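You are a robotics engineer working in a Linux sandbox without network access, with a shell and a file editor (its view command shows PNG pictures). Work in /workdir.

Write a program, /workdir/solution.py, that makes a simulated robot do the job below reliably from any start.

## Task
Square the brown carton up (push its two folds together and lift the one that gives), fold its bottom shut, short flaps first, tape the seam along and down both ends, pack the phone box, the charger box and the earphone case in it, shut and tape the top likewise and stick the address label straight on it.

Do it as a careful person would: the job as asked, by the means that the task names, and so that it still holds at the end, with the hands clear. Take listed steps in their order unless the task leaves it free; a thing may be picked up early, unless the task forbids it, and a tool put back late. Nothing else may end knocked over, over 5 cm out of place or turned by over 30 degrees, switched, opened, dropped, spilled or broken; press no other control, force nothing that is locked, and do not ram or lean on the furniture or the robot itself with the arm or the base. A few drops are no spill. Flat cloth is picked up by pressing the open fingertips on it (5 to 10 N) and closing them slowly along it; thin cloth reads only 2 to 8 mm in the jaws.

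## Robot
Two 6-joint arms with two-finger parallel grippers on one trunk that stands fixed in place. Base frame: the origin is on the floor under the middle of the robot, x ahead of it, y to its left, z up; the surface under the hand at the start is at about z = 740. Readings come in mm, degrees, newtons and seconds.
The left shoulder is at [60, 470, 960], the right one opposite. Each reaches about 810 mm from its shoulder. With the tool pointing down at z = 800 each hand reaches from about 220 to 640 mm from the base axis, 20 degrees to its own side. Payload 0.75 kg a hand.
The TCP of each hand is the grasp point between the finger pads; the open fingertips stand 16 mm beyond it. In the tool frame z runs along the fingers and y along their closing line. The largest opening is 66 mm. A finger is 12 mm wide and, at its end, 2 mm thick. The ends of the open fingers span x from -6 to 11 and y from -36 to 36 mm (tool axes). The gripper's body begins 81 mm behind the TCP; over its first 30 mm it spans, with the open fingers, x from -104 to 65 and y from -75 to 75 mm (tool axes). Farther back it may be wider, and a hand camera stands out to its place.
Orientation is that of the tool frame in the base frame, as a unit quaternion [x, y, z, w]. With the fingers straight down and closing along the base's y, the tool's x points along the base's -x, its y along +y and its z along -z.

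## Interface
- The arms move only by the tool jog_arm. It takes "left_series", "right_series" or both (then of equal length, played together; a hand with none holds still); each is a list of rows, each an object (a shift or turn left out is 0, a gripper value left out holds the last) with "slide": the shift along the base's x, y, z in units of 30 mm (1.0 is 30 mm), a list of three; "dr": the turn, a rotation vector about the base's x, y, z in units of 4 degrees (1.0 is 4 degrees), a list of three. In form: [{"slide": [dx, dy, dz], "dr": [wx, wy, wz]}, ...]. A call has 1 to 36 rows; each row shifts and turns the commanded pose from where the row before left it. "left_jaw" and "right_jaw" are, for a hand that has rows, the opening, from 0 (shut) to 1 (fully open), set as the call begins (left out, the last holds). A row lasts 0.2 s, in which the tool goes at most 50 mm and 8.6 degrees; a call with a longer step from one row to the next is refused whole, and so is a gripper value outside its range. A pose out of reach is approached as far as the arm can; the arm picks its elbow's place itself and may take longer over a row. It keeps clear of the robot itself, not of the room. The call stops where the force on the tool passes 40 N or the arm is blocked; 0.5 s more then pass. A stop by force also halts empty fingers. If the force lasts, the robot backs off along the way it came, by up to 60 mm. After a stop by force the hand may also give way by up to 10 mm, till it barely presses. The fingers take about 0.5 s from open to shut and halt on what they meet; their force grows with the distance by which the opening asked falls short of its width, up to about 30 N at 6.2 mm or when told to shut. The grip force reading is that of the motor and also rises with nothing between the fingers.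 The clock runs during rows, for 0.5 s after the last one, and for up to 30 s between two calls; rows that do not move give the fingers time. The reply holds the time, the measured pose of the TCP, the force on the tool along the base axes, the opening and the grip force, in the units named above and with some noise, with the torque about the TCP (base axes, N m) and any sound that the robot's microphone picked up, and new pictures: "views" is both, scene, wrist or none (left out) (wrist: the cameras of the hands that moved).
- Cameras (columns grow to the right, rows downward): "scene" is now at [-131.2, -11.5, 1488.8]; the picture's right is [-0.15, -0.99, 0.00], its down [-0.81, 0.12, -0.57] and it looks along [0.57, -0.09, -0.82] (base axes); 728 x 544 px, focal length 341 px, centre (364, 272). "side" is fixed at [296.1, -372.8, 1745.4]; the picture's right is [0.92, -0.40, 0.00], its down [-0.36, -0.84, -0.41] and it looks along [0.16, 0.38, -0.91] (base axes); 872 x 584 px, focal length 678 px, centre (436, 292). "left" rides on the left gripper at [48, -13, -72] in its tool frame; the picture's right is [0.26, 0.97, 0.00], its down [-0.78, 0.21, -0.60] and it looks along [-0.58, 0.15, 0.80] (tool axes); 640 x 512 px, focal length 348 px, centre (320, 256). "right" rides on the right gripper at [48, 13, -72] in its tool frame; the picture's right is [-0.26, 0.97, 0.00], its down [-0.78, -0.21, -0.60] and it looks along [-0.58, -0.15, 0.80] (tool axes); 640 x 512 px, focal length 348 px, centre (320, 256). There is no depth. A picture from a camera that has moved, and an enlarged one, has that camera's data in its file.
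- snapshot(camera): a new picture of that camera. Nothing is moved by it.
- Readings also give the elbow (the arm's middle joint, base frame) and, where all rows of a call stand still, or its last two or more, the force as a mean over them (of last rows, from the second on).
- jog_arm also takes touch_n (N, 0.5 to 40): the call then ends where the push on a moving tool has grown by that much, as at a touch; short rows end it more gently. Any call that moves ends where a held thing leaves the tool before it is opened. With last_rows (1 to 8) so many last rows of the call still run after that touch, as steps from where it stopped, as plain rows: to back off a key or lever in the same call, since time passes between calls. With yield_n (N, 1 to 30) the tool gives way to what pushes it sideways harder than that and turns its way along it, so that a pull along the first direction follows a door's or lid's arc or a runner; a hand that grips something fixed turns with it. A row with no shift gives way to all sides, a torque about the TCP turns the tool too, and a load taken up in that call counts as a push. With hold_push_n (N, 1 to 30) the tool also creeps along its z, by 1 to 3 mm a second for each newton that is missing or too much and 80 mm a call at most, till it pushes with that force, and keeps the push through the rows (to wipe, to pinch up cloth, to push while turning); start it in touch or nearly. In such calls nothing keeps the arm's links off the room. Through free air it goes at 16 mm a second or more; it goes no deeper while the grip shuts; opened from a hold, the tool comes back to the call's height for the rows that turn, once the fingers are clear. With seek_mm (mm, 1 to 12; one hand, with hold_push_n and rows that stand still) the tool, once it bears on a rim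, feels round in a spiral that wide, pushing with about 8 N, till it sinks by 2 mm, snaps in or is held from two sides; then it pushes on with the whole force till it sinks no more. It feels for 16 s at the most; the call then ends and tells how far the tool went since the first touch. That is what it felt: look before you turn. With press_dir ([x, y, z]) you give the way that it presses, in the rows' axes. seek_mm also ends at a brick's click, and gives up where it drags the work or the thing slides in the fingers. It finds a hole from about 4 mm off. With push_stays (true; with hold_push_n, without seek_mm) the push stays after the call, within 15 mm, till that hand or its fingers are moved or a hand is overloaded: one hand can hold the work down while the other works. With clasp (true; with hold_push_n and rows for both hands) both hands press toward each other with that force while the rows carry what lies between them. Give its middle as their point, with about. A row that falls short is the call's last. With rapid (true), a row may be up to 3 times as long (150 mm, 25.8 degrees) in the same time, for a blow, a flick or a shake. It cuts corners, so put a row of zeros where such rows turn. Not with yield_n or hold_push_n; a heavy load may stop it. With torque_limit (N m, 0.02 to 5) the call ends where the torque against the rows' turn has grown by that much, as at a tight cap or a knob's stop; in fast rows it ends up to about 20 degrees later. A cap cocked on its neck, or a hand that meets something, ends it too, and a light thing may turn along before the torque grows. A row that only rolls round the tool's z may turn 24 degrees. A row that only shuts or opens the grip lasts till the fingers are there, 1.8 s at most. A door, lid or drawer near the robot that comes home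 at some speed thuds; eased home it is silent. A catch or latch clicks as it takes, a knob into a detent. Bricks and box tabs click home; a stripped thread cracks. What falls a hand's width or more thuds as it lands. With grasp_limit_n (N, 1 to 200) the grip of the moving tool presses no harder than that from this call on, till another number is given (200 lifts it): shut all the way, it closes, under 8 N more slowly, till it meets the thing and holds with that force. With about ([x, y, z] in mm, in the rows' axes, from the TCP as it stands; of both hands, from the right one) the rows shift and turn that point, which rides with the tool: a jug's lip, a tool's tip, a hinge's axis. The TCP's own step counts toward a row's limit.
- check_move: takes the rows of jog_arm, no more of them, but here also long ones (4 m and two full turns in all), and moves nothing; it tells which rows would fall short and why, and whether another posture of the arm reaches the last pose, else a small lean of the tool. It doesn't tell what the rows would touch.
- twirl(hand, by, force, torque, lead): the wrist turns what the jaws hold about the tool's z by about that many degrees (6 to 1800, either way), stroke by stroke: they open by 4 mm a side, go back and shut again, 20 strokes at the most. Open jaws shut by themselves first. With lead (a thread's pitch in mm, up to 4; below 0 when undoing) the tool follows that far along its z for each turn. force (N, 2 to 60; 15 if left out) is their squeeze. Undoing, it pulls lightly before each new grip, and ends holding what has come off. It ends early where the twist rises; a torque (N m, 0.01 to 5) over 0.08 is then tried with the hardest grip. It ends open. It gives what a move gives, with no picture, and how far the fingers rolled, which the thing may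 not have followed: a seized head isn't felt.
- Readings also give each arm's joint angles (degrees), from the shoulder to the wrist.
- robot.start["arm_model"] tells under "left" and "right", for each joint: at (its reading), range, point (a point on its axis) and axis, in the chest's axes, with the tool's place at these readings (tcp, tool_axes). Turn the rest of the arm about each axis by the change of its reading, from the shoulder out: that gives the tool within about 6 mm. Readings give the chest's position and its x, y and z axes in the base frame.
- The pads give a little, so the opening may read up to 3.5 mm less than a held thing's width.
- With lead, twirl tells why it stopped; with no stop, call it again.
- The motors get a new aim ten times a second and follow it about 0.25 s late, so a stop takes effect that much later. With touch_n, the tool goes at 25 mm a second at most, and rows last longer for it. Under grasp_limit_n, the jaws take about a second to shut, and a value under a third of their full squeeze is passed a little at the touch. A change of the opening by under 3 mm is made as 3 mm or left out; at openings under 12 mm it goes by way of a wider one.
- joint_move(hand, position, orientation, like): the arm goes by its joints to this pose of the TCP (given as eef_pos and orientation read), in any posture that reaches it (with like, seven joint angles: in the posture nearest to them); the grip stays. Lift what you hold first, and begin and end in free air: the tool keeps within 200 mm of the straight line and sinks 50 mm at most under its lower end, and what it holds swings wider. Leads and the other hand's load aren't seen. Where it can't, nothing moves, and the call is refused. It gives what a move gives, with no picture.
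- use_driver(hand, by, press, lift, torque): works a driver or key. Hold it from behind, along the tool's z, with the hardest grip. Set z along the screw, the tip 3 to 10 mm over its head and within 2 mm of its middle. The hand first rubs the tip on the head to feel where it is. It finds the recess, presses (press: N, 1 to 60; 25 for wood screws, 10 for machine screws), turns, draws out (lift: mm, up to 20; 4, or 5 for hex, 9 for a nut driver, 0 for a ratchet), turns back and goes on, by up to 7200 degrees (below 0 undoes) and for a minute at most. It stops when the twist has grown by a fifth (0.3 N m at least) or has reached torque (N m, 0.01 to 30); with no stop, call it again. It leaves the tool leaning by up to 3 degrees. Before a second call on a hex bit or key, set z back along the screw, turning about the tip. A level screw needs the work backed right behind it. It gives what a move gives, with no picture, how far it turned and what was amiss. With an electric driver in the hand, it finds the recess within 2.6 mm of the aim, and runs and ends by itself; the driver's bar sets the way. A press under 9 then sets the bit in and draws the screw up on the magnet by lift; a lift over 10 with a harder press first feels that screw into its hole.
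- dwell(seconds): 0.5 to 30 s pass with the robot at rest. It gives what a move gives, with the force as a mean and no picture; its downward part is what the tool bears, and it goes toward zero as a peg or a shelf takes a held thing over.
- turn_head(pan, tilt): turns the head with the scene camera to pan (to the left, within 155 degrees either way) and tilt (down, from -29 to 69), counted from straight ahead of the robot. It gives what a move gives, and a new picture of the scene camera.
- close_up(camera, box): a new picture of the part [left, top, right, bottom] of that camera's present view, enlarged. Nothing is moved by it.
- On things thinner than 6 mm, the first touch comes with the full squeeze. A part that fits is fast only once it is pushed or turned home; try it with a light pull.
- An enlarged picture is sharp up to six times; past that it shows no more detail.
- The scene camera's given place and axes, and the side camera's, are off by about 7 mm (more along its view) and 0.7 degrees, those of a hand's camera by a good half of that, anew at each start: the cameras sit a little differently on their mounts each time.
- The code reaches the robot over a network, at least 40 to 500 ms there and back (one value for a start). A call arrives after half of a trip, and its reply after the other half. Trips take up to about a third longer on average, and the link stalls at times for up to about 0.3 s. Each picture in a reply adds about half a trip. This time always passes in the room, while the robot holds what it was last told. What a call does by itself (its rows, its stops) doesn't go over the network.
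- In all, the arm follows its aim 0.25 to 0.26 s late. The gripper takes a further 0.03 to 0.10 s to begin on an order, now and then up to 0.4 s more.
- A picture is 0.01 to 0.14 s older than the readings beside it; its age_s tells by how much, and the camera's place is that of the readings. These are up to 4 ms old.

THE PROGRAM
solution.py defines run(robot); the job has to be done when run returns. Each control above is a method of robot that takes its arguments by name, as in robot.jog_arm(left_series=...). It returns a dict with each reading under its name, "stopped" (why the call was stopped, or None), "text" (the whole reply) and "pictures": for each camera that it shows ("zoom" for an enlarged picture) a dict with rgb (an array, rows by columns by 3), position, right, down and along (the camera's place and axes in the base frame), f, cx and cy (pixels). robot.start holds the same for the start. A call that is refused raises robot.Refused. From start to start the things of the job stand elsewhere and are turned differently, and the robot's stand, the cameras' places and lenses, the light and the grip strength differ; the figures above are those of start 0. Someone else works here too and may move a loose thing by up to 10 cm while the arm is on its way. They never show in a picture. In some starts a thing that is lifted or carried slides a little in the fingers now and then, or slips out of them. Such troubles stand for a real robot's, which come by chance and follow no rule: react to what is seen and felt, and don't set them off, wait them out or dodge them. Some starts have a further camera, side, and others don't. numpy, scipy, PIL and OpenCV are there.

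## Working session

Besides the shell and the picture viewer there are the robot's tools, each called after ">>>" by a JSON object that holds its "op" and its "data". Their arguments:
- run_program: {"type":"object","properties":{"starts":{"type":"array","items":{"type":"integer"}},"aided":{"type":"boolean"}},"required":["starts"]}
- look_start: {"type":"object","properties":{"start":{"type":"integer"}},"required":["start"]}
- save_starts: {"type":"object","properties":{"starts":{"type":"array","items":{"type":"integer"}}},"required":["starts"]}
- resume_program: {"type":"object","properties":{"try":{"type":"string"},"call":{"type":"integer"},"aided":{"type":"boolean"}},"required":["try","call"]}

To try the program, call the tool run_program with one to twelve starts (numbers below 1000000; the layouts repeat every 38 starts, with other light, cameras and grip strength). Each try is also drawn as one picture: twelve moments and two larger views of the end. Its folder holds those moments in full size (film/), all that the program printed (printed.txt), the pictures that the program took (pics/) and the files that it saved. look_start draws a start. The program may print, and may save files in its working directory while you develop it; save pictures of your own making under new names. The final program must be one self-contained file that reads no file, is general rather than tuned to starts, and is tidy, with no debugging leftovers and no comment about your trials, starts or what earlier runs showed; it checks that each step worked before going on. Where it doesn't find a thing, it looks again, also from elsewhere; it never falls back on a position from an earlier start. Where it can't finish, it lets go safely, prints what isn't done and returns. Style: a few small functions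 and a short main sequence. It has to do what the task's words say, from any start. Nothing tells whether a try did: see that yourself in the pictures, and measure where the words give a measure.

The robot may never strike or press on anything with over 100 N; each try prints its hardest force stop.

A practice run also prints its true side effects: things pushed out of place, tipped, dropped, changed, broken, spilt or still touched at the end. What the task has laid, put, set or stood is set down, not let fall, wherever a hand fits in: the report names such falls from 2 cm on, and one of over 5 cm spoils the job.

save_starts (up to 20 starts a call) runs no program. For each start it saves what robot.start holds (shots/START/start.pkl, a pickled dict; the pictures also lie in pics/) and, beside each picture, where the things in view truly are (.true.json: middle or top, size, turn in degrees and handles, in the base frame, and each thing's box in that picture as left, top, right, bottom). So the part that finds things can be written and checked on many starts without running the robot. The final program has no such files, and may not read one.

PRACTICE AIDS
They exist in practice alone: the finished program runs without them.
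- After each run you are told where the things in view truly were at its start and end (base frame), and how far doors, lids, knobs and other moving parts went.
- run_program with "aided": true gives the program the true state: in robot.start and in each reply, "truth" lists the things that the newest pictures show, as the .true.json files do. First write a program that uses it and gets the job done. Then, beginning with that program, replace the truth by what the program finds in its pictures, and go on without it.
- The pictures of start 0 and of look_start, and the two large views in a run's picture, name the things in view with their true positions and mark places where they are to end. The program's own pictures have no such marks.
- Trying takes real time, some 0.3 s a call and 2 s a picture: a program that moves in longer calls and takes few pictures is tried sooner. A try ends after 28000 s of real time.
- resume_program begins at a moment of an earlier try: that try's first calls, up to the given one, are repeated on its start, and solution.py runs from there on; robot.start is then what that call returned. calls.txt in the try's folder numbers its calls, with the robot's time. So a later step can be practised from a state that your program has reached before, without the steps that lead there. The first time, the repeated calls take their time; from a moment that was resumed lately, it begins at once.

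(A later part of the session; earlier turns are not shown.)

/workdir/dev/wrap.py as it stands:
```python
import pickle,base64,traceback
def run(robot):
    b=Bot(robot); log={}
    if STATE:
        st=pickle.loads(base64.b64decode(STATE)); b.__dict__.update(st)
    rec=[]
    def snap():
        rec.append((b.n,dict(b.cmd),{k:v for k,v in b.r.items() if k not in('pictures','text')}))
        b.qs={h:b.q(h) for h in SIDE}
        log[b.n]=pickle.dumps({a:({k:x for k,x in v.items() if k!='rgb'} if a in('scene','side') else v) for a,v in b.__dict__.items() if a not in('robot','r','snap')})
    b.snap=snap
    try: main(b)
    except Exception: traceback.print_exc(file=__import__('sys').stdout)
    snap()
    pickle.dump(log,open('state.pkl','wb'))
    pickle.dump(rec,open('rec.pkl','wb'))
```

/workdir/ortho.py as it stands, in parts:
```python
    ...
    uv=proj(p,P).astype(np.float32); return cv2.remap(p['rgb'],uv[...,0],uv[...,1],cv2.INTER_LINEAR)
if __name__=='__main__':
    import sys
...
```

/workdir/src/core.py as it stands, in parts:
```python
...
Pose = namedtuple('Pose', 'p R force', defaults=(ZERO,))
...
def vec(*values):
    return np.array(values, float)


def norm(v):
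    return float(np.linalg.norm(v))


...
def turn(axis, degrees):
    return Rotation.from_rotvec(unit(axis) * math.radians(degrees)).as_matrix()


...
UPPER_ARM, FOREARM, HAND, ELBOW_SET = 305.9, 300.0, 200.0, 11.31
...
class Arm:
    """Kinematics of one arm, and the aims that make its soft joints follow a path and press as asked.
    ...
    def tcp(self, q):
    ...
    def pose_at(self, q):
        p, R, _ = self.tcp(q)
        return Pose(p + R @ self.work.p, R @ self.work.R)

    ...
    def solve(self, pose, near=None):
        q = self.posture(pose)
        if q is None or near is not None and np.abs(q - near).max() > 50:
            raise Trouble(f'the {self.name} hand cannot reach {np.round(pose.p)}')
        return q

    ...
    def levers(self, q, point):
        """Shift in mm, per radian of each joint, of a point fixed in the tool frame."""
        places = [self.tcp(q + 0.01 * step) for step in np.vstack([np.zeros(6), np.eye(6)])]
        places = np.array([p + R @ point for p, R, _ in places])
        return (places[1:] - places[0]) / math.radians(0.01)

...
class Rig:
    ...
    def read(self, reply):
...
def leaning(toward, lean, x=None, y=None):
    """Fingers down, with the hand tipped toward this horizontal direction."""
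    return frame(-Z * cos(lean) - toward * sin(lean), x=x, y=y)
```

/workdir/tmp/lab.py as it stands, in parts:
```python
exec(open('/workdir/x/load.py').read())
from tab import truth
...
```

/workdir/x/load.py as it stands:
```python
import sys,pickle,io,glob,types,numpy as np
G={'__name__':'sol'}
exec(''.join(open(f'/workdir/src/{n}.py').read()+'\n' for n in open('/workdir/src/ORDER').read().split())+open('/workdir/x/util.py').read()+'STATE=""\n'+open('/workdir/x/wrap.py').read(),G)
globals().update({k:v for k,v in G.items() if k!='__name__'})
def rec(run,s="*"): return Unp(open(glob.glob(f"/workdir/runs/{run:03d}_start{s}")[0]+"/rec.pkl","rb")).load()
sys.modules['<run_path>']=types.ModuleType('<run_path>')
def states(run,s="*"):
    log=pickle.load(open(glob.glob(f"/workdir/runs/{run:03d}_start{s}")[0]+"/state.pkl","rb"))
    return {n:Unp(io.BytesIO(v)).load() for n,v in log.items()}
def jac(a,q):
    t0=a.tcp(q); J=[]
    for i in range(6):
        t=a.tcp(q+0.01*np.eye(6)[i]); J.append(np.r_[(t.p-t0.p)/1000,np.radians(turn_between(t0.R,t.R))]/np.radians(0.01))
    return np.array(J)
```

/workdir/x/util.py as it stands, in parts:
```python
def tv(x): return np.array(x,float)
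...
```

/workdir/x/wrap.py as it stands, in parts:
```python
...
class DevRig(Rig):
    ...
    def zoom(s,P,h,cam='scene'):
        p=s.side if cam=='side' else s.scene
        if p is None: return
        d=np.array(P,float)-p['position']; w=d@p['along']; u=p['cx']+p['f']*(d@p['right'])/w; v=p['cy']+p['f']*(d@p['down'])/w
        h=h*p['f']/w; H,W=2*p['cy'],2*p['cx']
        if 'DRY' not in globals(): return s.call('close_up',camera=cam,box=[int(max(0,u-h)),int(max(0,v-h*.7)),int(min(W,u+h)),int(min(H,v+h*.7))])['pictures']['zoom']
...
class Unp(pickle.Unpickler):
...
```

View /workdir/tmp/a.png

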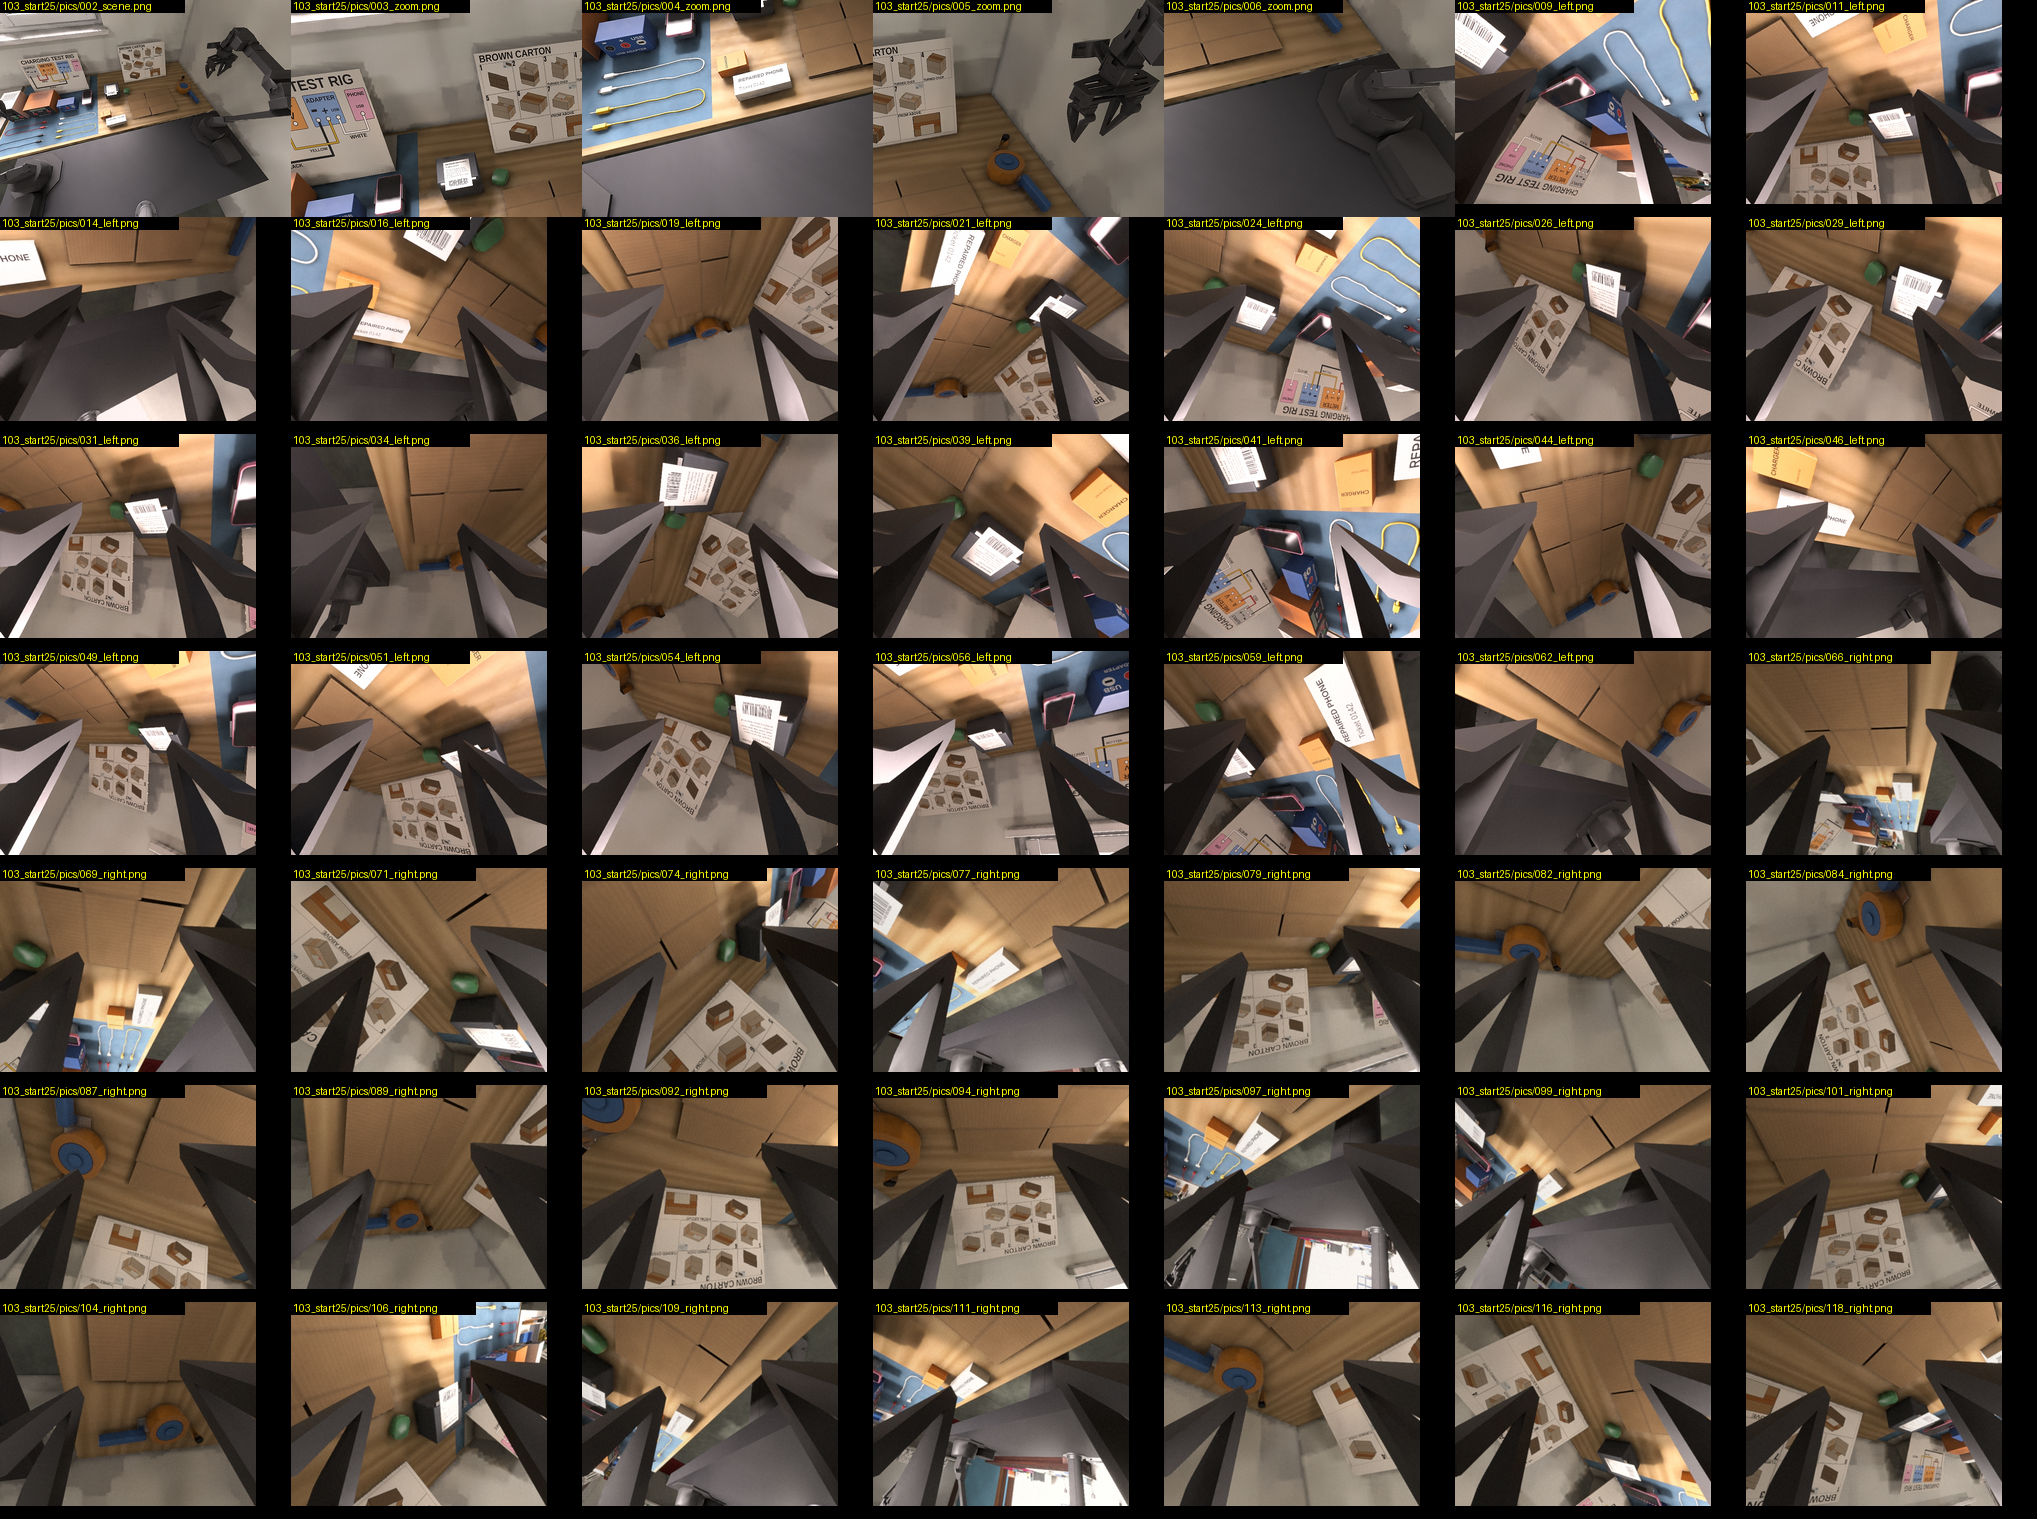

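```bash
cd /workdir; mkdir -p v; cat > v/sfm.py <<'E'
exec(open('/workdir/x/load.py').read())
import time,itertools
from scipy.sparse import coo_matrix
np.set_printoptions(precision=2)
def load(run,s):
    log,T=Unp(open(f'/workdir/runs/{run}_start{s}/cal.pkl','rb')).load()
    for l in log:
        l['rgb']=cv2.imdecode(l['rgb'],1); l['C']=np.c_[l['right'],l['down'],l['along']]; U,_,V=np.linalg.svd(l['C']); l['C']=U@V; l['p']=np.array(l['position'],float)
    return log,T
def feats(log):
    sift=cv2.SIFT_create(1500,contrastThreshold=0.02); masks={}
    for k in('left','right'):
        G=np.array([cv2.cvtColor(l['rgb'],cv2.COLOR_RGB2GRAY) for l in log if l['tag']==k]).astype(np.float32)
        sat=np.array([(l['rgb'][...,0].astype(int)-l['rgb'][...,2])/(l['rgb'].sum(2)/3+10) for l in log if l['tag']==k])
        m=(cv2.blur(sat.std(0),(5,5))>0.13).astype(np.uint8); masks[k]=cv2.erode(cv2.morphologyEx(m,cv2.MORPH_OPEN,np.ones((9,9))),np.ones((11,11)))
    for l in log:
        g=cv2.cvtColor(l['rgb'],cv2.COLOR_RGB2GRAY).astype(np.float32); g=np.log(g+12); g=np.clip(128+110*(g-cv2.GaussianBlur(g,(0,0),25)),0,255).astype(np.uint8)
        k,d=sift.detectAndCompute(g,masks.get(l['tag'])); d=np.sqrt(d/d.sum(1,keepdims=True))
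        uv=np.array([x.pt for x in k])+0.25; l['uv']=uv; l['d']=d.astype(np.float32)
        r=np.c_[(uv[:,0]-l['cx'])/l['f'],(uv[:,1]-l['cy'])/l['f'],np.ones(len(uv))]; l['ray']=r/np.linalg.norm(r,axis=1,keepdims=True)
def epi(pa,ra,pb,rb):
    b=pb-pa; n=np.cross(ra,rb); e=(b*n).sum(-1)
    return e/np.sqrt((np.cross(b,ra)**2).sum(-1)+(np.cross(b,rb)**2).sum(-1)+1e-6)
def tri(pa,ra,pb,rb):
    b=pb-pa; c=(ra*rb).sum(-1); ba=(b*ra).sum(-1); bb=(b*rb).sum(-1); s=(ba-c*bb)/(1-c*c+1e-9); t=(c*ba-bb)/(1-c*c+1e-9); return s,t
def match(log):
    M=[]
    for i,j in itertools.combinations(range(len(log)),2):
        a,b=log[i],log[j]
        if norm(a['p']-b['p'])<20: continue
        S=a['d']@b['d'].T; k=S.argmax(1); best=S[np.arange(len(k)),k]; back=S.argmax(0)[k]==np.arange(len(k)); S[np.arange(len(k)),k]=-1
        ok=np.flatnonzero(back&(np.sqrt(np.maximum(2-2*best,0))<0.8*np.sqrt(2-2*S.max(1)))); k=k[ok]
        ra,rb=a['ray'][ok]@a['C'].T,b['ray'][k]@b['C'].T; e=epi(a['p'],ra,b['p'],rb)
        g=np.abs(e)<0.12
        if g.sum()<14: continue
        F,inl=cv2.findEssentialMat(a['ray'][ok[g],:2]/a['ray'][ok[g],2:],b['ray'][k[g],:2]/b['ray'][k[g],2:],np.eye(3),cv2.RANSAC,0.999,0.003)
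        inl=inl.ravel()>0
        if inl.sum()>=13 and inl.mean()>0.4: M.append(np.c_[np.full(inl.sum(),i),ok[g][inl],np.full(inl.sum(),j),k[g][inl]])
    return np.vstack(M)
def tracks(log,M):
    from scipy.sparse.csgraph import connected_components
    off=np.r_[0,np.cumsum([len(l['uv']) for l in log])]; a=off[M[:,0]]+M[:,1]; b=off[M[:,2]]+M[:,3]
    n,lab=connected_components(coo_matrix((np.ones(len(a)),(a,b)),shape=(off[-1],)*2),directed=False)
    cam=np.repeat(np.arange(len(log)),np.diff(off)); ok=np.bincount(lab)[lab]>=3
    return cam[ok],np.unique(lab[ok],return_inverse=True)[1],np.vstack([l['ray'] for l in log])[ok]
def poses(log,x):
    x=x.reshape(-1,6); return np.array([l['p'] for l in log])+x[:,:3],Rotation.from_rotvec(np.radians(x[:,3:])).as_matrix()@np.array([l['C'] for l in log])
def structureless(log,M,model,x,prior,scales=(20,8,3,1.5,1)):
    ra=np.array([log[i]['ray'][k] for i,k in M[:,:2]]); rb=np.array([log[i]['ray'][k] for i,k in M[:,2:]]); n=len(log)
    def res(P,C): return 348*epi(P[M[:,0]],np.einsum('nij,nj->ni',C[M[:,0]],ra),P[M[:,2]],np.einsum('nij,nj->ni',C[M[:,2]],rb))
    for sc in scales:
        for it in range(3):
            P,C=model(x); r=res(P,C); J=np.zeros((len(M),len(x)),np.float32)
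            for k in range(len(x)):
                d=x.copy(); d[k]+=1e-3; J[:,k]=(res(*model(d))-r)/1e-3
            w=1/(1+(r/sc)**2)**2/max(sc,1)**2; H=(J.T*w.astype(np.float32))@J
            x=x-np.linalg.solve(H+np.diag(1/prior**2),J.T@(w*r)+x/prior**2)
    r=res(*model(x)); return x,r
if __name__=='__main__':
  for s in sys.argv[1:]:
    log,T=load(103,s); t=time.time(); feats(log); M=match(log); print(s,len(M),time.time()-t,np.bincount(M[:,[0,2]].ravel(),minlength=len(log)))
    for l in log: del l['d'],l['rgb']
    pickle.dump((log,T,M),open(f'/workdir/tmp/m{s}.pkl','wb'))
E
python3 v/sfm.py 25 19 4
```

```text
25 12438 14.378087043762207 [ 336  825   62  467    0  259 1156    0   37  600  850  292  992  643 1628    0 1049   81  330  336   59 1211 1243 1309 1273  113   20  120  112  635  649   16  926   63  905  641   63 1204 1248  178  116 1107   28
  138   89  152  115  783  417]
19 9506 9.546603918075562 [ 607  852   57  322    0  251  817    0  201  200  466  162  733  572  958    0  477  165  399   29   71  815  865  859  750   92    0  133  109  577  424    0 1155    0  937  233   14  832 1116  114  114 1009    0
   84   32  102   29  757  521]
4 9843 12.56089162826538 [ 518 1125   39  644    0  116  451    0    0  328  520  204  419  312  833    0  590   55  170   71    0  550  680  596  626   68    0  213  163  607  646   35  918  161 1070  681  210 1145 1260  268  186 1230    0
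  142  149  209  207  826  445]
```

```bash
cd /workdir; cat > v/fit.py <<'E'
exec(open('/workdir/v/sfm.py').read().split("if __name__")[0])
def getm(s): return Unp(open(f'/workdir/tmp/m{s}.pkl','rb')).load()
ARM={k:Arm(k) for k in('left','right')}
def grav(a,q):
    return a.levers(q,vec(0,0,-0.7*HAND))[:,2]/300
def parametric(log):
    idx={k:[i for i,l in enumerate(log) if l['tag']==k] for k in ARM}; hd=[i for i,l in enumerate(log) if l['q'] is None]
    mount={}
    for k,a in ARM.items():
        ms=[(a.tcp(log[i]['q']),log[i]) for i in idx[k]]
        mount[k]=(np.array([t.R.T@(l['p']-t.p) for t,l in ms]),np.array([t.R.T@l['C'] for t,l in ms]))
    return idx,hd,mount
def model_for(log,extra):
    idx,hd,mount=parametric(log); G={i:grav(ARM[k],log[i]['q']) for k in ARM for i in idx[k]}
    def model(x):
        P=np.array([l['p'] for l in log]); C=np.array([l['C'] for l in log])
        P[hd]+=x[:3]; C[hd]=Rotation.from_rotvec(np.radians(x[3:6])).as_matrix()@C[hd]
        for (k,a),y in zip(ARM.items(),x[6:].reshape(2,-1)):
            Rm=Rotation.from_rotvec(np.radians(y[9:12])).as_matrix()
            for n,i in enumerate(idx[k]):
                t=a.tcp(log[i]['q']+y[:6]+extra(y[12:],log[i],G[i])); P[i]=t.p+t.R@(mount[k][0][n]+y[6:9]); C[i]=t.R@Rm@mount[k][1][n]
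        return P,C
    return model
if __name__=='__main__':
  for s in sys.argv[1:]:
    log,T,M=getm(s); M=M[::2]
    idx,hd,mount=parametric(log); print('mount',[(m[0].mean(0),m[0].std(0)) for m in mount.values()])
    base=np.r_[[2]*6,[4]*3,[.5]*3]
    for name,ex,pe in(('offsets',lambda y,l,g:0,[]),('grav',lambda y,l,g:y*g,[2]*6),('grav+way',lambda y,l,g:y[:6]*g+y[6:]*l['way'],[2]*6+[.5]*6)):
        prior=np.r_[[7]*3,[.7]*3,np.tile(np.r_[base,pe],2)]
        x,r=structureless(log,M,model_for(log,ex),np.zeros(len(prior)),prior)
        print(s,name,'med',np.median(abs(r)).round(2),'in1.5',(abs(r)<1.5).mean().round(2),'head',x[:6]); print(x[6:].reshape(2,-1))
E
time python3 v/fit.py 25 19 4
```

```text
mount [(array([ 48.6 , -12.87, -72.73]), array([0.72, 0.6 , 0.42])), (array([ 48.86,  12.65, -72.71]), array([0.98, 1.14, 0.68]))]
25 offsets med 0.22 in1.5 0.95 head [ 10.02  -2.58 -12.27   0.02  -0.36   0.01]
[[ 0.75 -0.11  0.31 -1.65  0.3  -0.72  4.16 -0.54 -1.72 -0.43  0.31  0.  ]
 [-0.07 -0.05  0.15  0.32  1.17 -2.84 -3.72 -2.38  6.91 -0.13 -0.21 -0.22]]
25 grav med 0.21 in1.5 0.95 head [ 10.35  -2.97 -12.78   0.04  -0.36   0.01]
[[ 0.76  0.17 -0.13 -1.64  0.4  -0.69  4.34 -0.59 -2.23 -0.44  0.29  0.02  0.    0.07 -0.27  0.14  0.77  0.  ]
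 [-0.06 -0.22  0.25  0.31  1.11 -2.87 -3.93 -2.68  7.48 -0.17 -0.18 -0.2  -0.   -0.05 -0.01 -0.18 -0.45  0.  ]]
25 grav+way med 0.21 in1.5 0.95 head [  9.86  -2.43 -11.95   0.02  -0.35   0.  ]
[[ 0.76  0.08 -0.1  -1.63  0.4  -0.7   4.38 -0.57 -2.24 -0.43  0.28  0.02 -0.    0.07 -0.32 -0.05  0.82  0.    0.   -0.   -0.01  0.   -0.01  0.01]
 [-0.06 -0.3   0.34  0.29  1.13 -2.9  -3.87 -2.69  7.02 -0.16 -0.21 -0.2  -0.   -0.09  0.04  0.18 -0.16 -0.   -0.   -0.02 -0.01 -0.03 -0.01 -0.01]]
mount [(array([ 48.34, -12.87, -72.41]), array([0.4 , 0.5 , 0.46])), (array([ 47.86,  12.99, -72.2 ]), array([0.71, 0.86, 0.49]))]
19 offsets med 0.23 in1.5 0.95 head [-17.35   4.11   8.23   0.47  -0.41  -0.63]
[[-0.23 -0.49  0.14  3.33 -2.27  1.69  1.08 -0.94  3.36  0.1  -0.14 -0.08]
 [-0.79  0.17 -0.97 -0.63  4.27  5.01 -4.02  0.2  -3.95  0.11  0.34  0.21]]
19 grav med 0.23 in1.5 0.95 head [-17.33   4.01   9.1    0.52  -0.35  -0.7 ]
[[-0.16 -0.49  0.26  3.35 -2.25  1.68  0.76 -1.04  2.11  0.09 -0.07 -0.09  0.   -0.04  0.14  1.01  0.5   0.  ]
 [-0.81 -0.34 -0.7  -0.64  4.13  4.95 -4.08 -0.72 -2.25  0.07  0.32  0.21  0.   -0.12 -0.11 -0.59 -0.72  0.  ]]
19 grav+way med 0.2 in1.5 0.95 head [-17.71   4.47   9.59   0.5   -0.31  -0.81]
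[[-0.1  -0.27  0.1   3.33 -2.26  1.68  0.65 -0.89  2.28  0.12 -0.04 -0.08  0.    0.01  0.09  1.44  0.62 -0.   -0.01  0.02  0.01 -0.02  0.01 -0.01]
 [-0.96 -0.39 -0.32 -0.7   4.19  4.94 -3.51  0.27 -1.42  0.13  0.12  0.25 -0.   -0.16  0.15  0.71 -0.38  0.    0.   -0.02  0.01 -0.12 -0.01 -0.06]]
mount [(array([ 48.53, -12.82, -72.53]), array([0.41, 0.33, 0.24])), (array([ 47.93,  12.77, -72.29]), array([0.6 , 0.58, 0.36]))]
4 offsets med 0.2 in1.5 0.95 head [  8.04   2.94 -10.49  -0.48   0.38  -0.45]
[[ 0.14  0.22 -0.19 -0.83 -0.44  1.53 -3.12  3.21  2.65  0.2  -0.2  -0.14]
 [-0.19 -0.06  0.24  1.01 -1.26  3.3   2.62 -0.3  -2.16  0.01 -0.01  0.25]]
4 grav med 0.2 in1.5 0.95 head [  8.14   2.6  -10.    -0.5    0.39  -0.47]
[[ 0.22  0.17 -0.23 -0.83 -0.44  1.52 -3.01  3.23  2.87  0.21 -0.21 -0.14 -0.    0.   -0.02 -0.48 -0.2   0.  ]
 [-0.2  -0.27  0.38  0.99 -1.2   3.29  2.51 -0.27 -3.14  0.02  0.    0.25 -0.   -0.07  0.04 -0.06  0.23 -0.  ]]
4 grav+way med 0.2 in1.5 0.95 head [ 8.13  2.67 -9.46 -0.53  0.4  -0.47]
[[ 0.21  0.24 -0.35 -0.83 -0.41  1.51 -3.    3.23  3.01  0.21 -0.23 -0.13  0.    0.04 -0.11 -0.39  0.09 -0.    0.    0.01  0.   -0.01 -0.01  0.01]
 [-0.23 -0.23  0.39  0.99 -1.19  3.29  2.42 -0.31 -3.49  0.02 -0.01  0.23  0.   -0.06  0.06  0.12  0.32 -0.   -0.01 -0.01 -0.01 -0.02 -0.01 -0.02]]
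real	0m23.582s
user	0m36.899s
sys	0m0.080s
```

```bash
cd /workdir
cat > v/chk.py <<'E'
exec(open('/workdir/v/fit.py').read().split("if __name__")[0])
rows=[]
def proj(l,P,C,X_):
    d=(X_-P)@C; return np.c_[l['cx']+l['f']*d[:,0]/d[:,2],l['cy']+l['f']*d[:,1]/d[:,2]]
for s in sys.argv[1:]:
    log,T,M=getm(s); full,_=load(103,s); base=np.r_[[2]*6,[4]*3,[.5]*3]; prior=np.r_[[7]*3,[.7]*3,base,base]
    model=model_for(log,lambda y,l,g:0); x,r=structureless(log,M,model,np.zeros(30),prior); P,C=model(x); row=[]
    def crop(i,pts,c,h,lines=False):
        l=log[i]; uv=proj(l,P[i],C[i],pts); c=proj(l,P[i],C[i],c[None])[0]; k=150/h
        A=np.array([[k,0,150-k*(c[0]-.5)-.5],[0,k,150-k*(c[1]-.5)-.5]]); im=cv2.warpAffine(full[i]['rgb'],A,(300,300),flags=cv2.INTER_CUBIC)
        im=(255*(im/255.)**.6).astype(np.uint8)
        for u in uv: cv2.circle(im,tuple(((u-c)*k+150).round().astype(int)),2,(255,0,0),-1)
        row.append(im)
    for k,y in zip(ARM,x[6:].reshape(2,-1)):
        i=[i for i,l in enumerate(log) if l['tag']==k][0]; t=ARM[k].tcp(log[i]['q']+y[:6])
        for sg in(1,-1):
            pts=np.array([t.p+t.R@vec(a,sg*b,16) for a in(-6,6) for b in(33,35)]); crop(i,pts,pts.mean(0),40)
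    for name in('address label','phone box'):
        t=T[name]; R=turn(Z,t['yaw']); pts=np.array([tv(t['centre'])+R@(tv(t['size'])*vec(a,b,1)/2) for a in(1,-1) for b in(1,-1)])
        i=1 if name[0]=='a' else 2; crop(i,pts,pts.mean(0),110)
    row=np.hstack(row); rows.append(row)
    e=[]
    for k,y in zip(ARM,x[6:].reshape(2,-1)):
        a=ARM[k]; q=a.solve(Pose(vec(375,-190+185*a.side,745),leaning(Y*a.side,29,x=-X if a.side>0 else -Y))); e.append(a.pose_at(q+y[:6]).p-a.pose_at(q).p)
    print(s,'tip error at pop',e)
cv2.imwrite('/workdir/tmp/a.png',np.vstack(rows)[...,::-1])
E
python3 v/chk.py 25 19 4
```

```text
Traceback (most recent call last):
  File "/workdir/v/chk.py", line 1, in <module>
    exec(open('/workdir/v/fit.py').read().split("if __name__")[0])
    ~~~~^^^^^^^^^^^^^^^^^^^^^^^^^^^^^^^^^^^^^^^^^^^^^^^^^^^^^^^^^^
  File "<string>", line 1
    exec(open('/workdir/v/sfm.py').read().split("
                                                ^
SyntaxError: unterminated string literal (detected at line 1)
```

View /workdir/tmp/a.png

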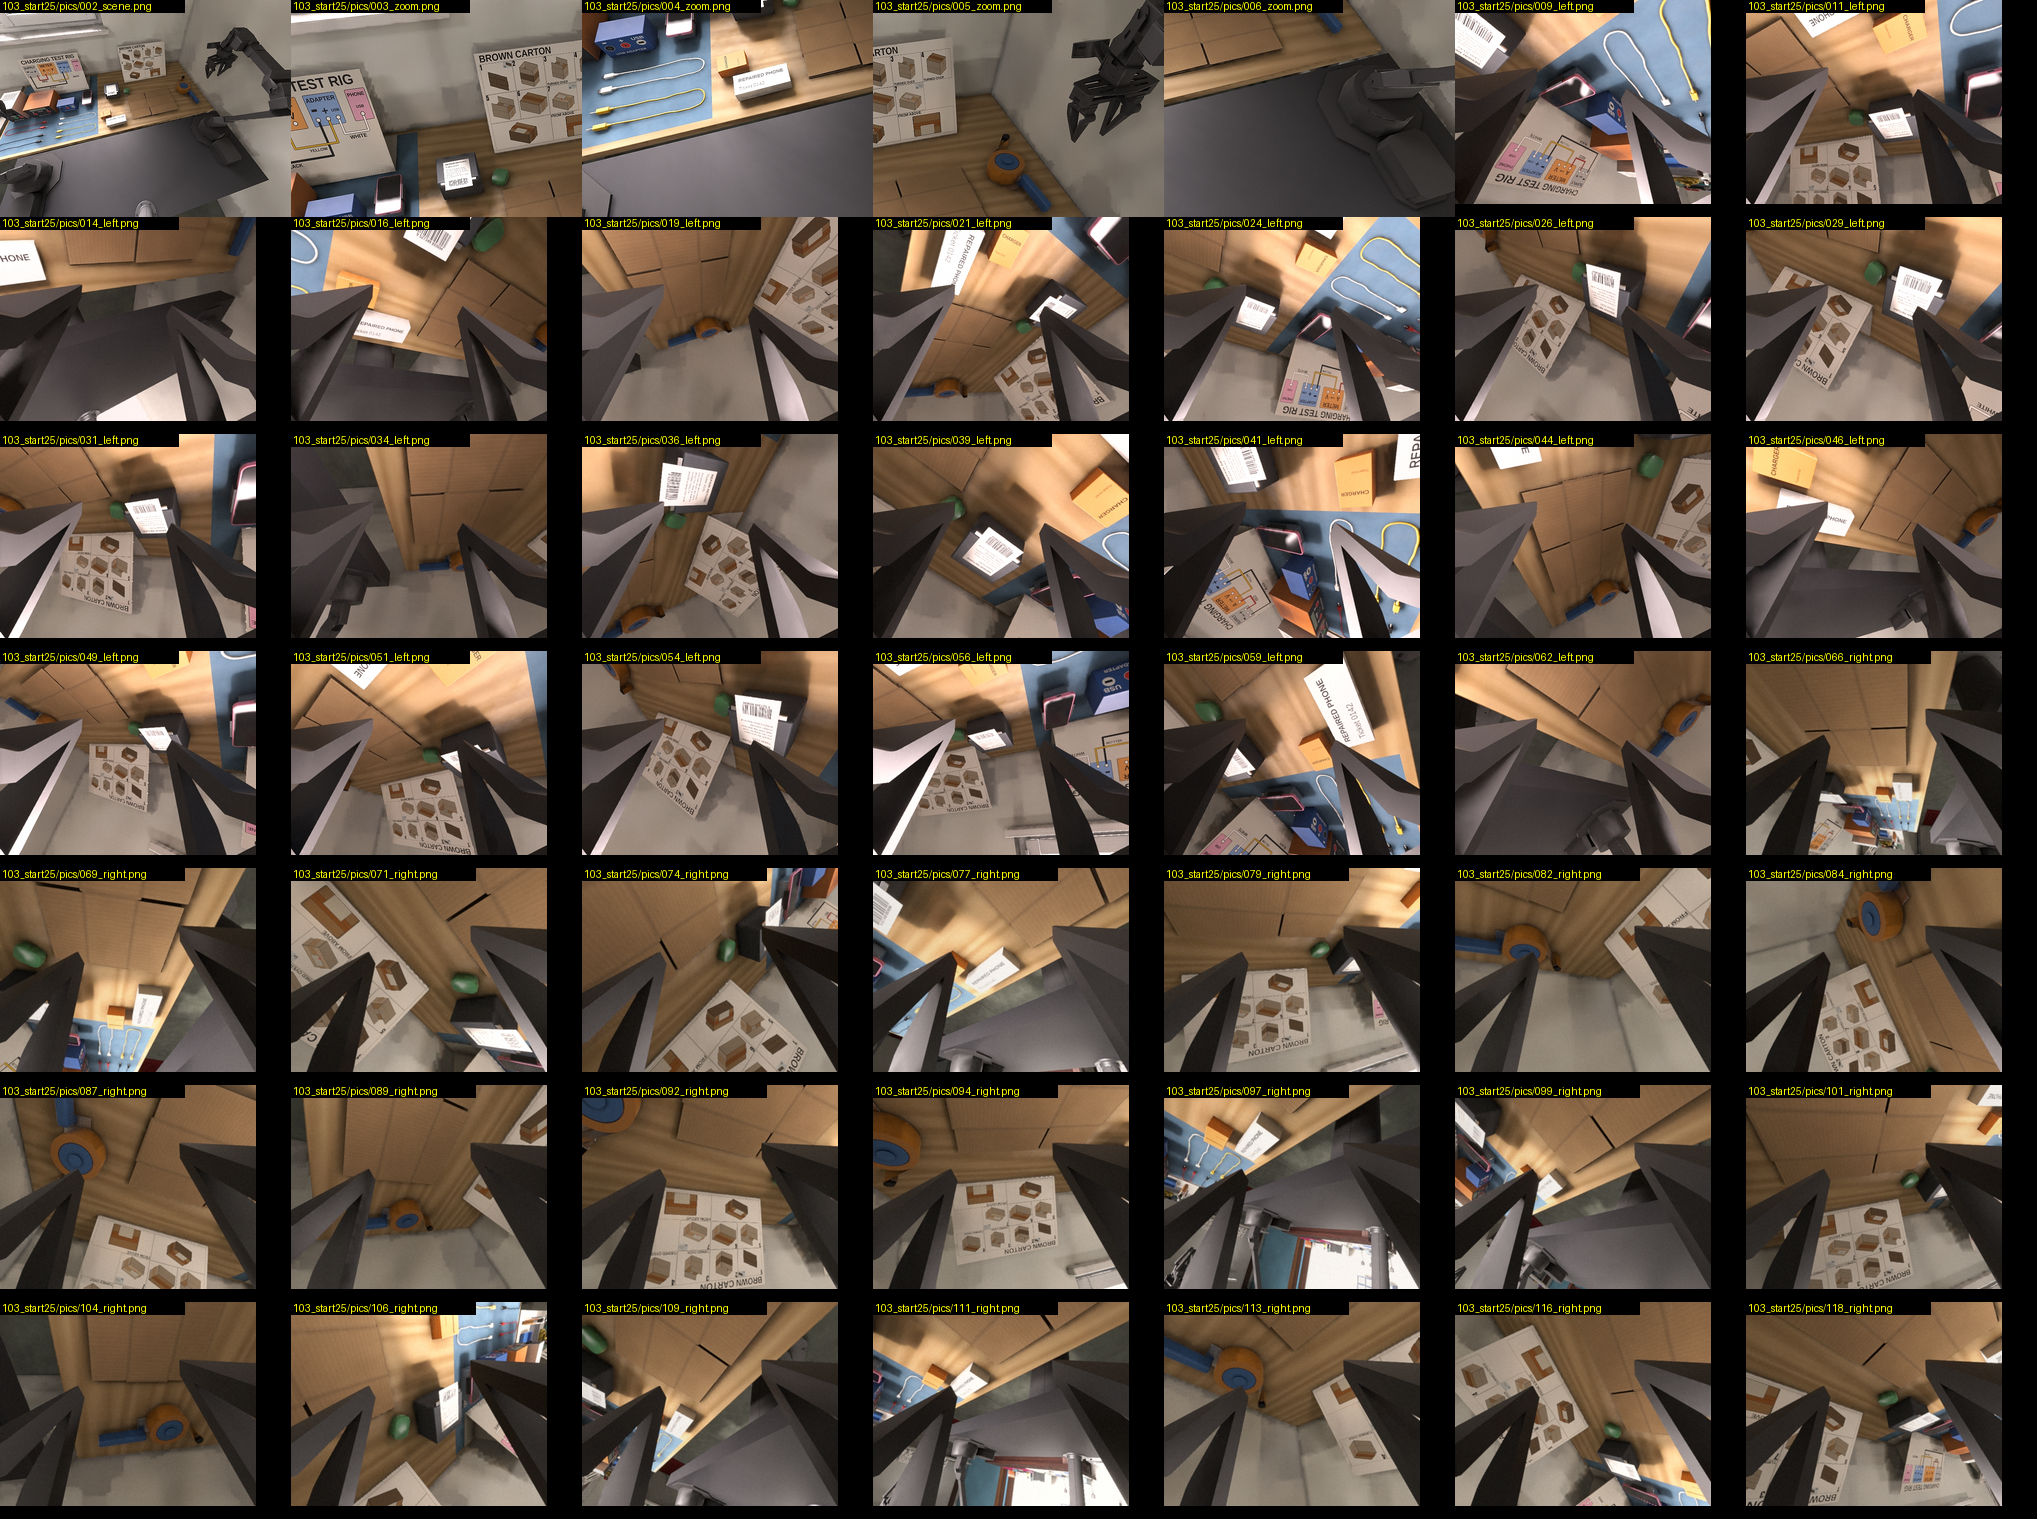

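```bash
cd /workdir; sed -i '1s/.*/exec(open("\/workdir\/v\/fit.py").read().rsplit("if __name__",1)[0])/' v/chk.py; rm tmp/a.png; python3 v/chk.py 25 19 4
```

```text
25 tip error at pop [array([-6.87,  0.38, -2.23]), array([-3.23,  2.98,  1.79])]
19 tip error at pop [array([ 8.36, -7.09,  8.76]), array([-3.96,  4.08,  6.62])]
4 tip error at pop [array([ 1.22, -0.25, -1.58]), array([ 3.56, -2.52, -1.01])]
```

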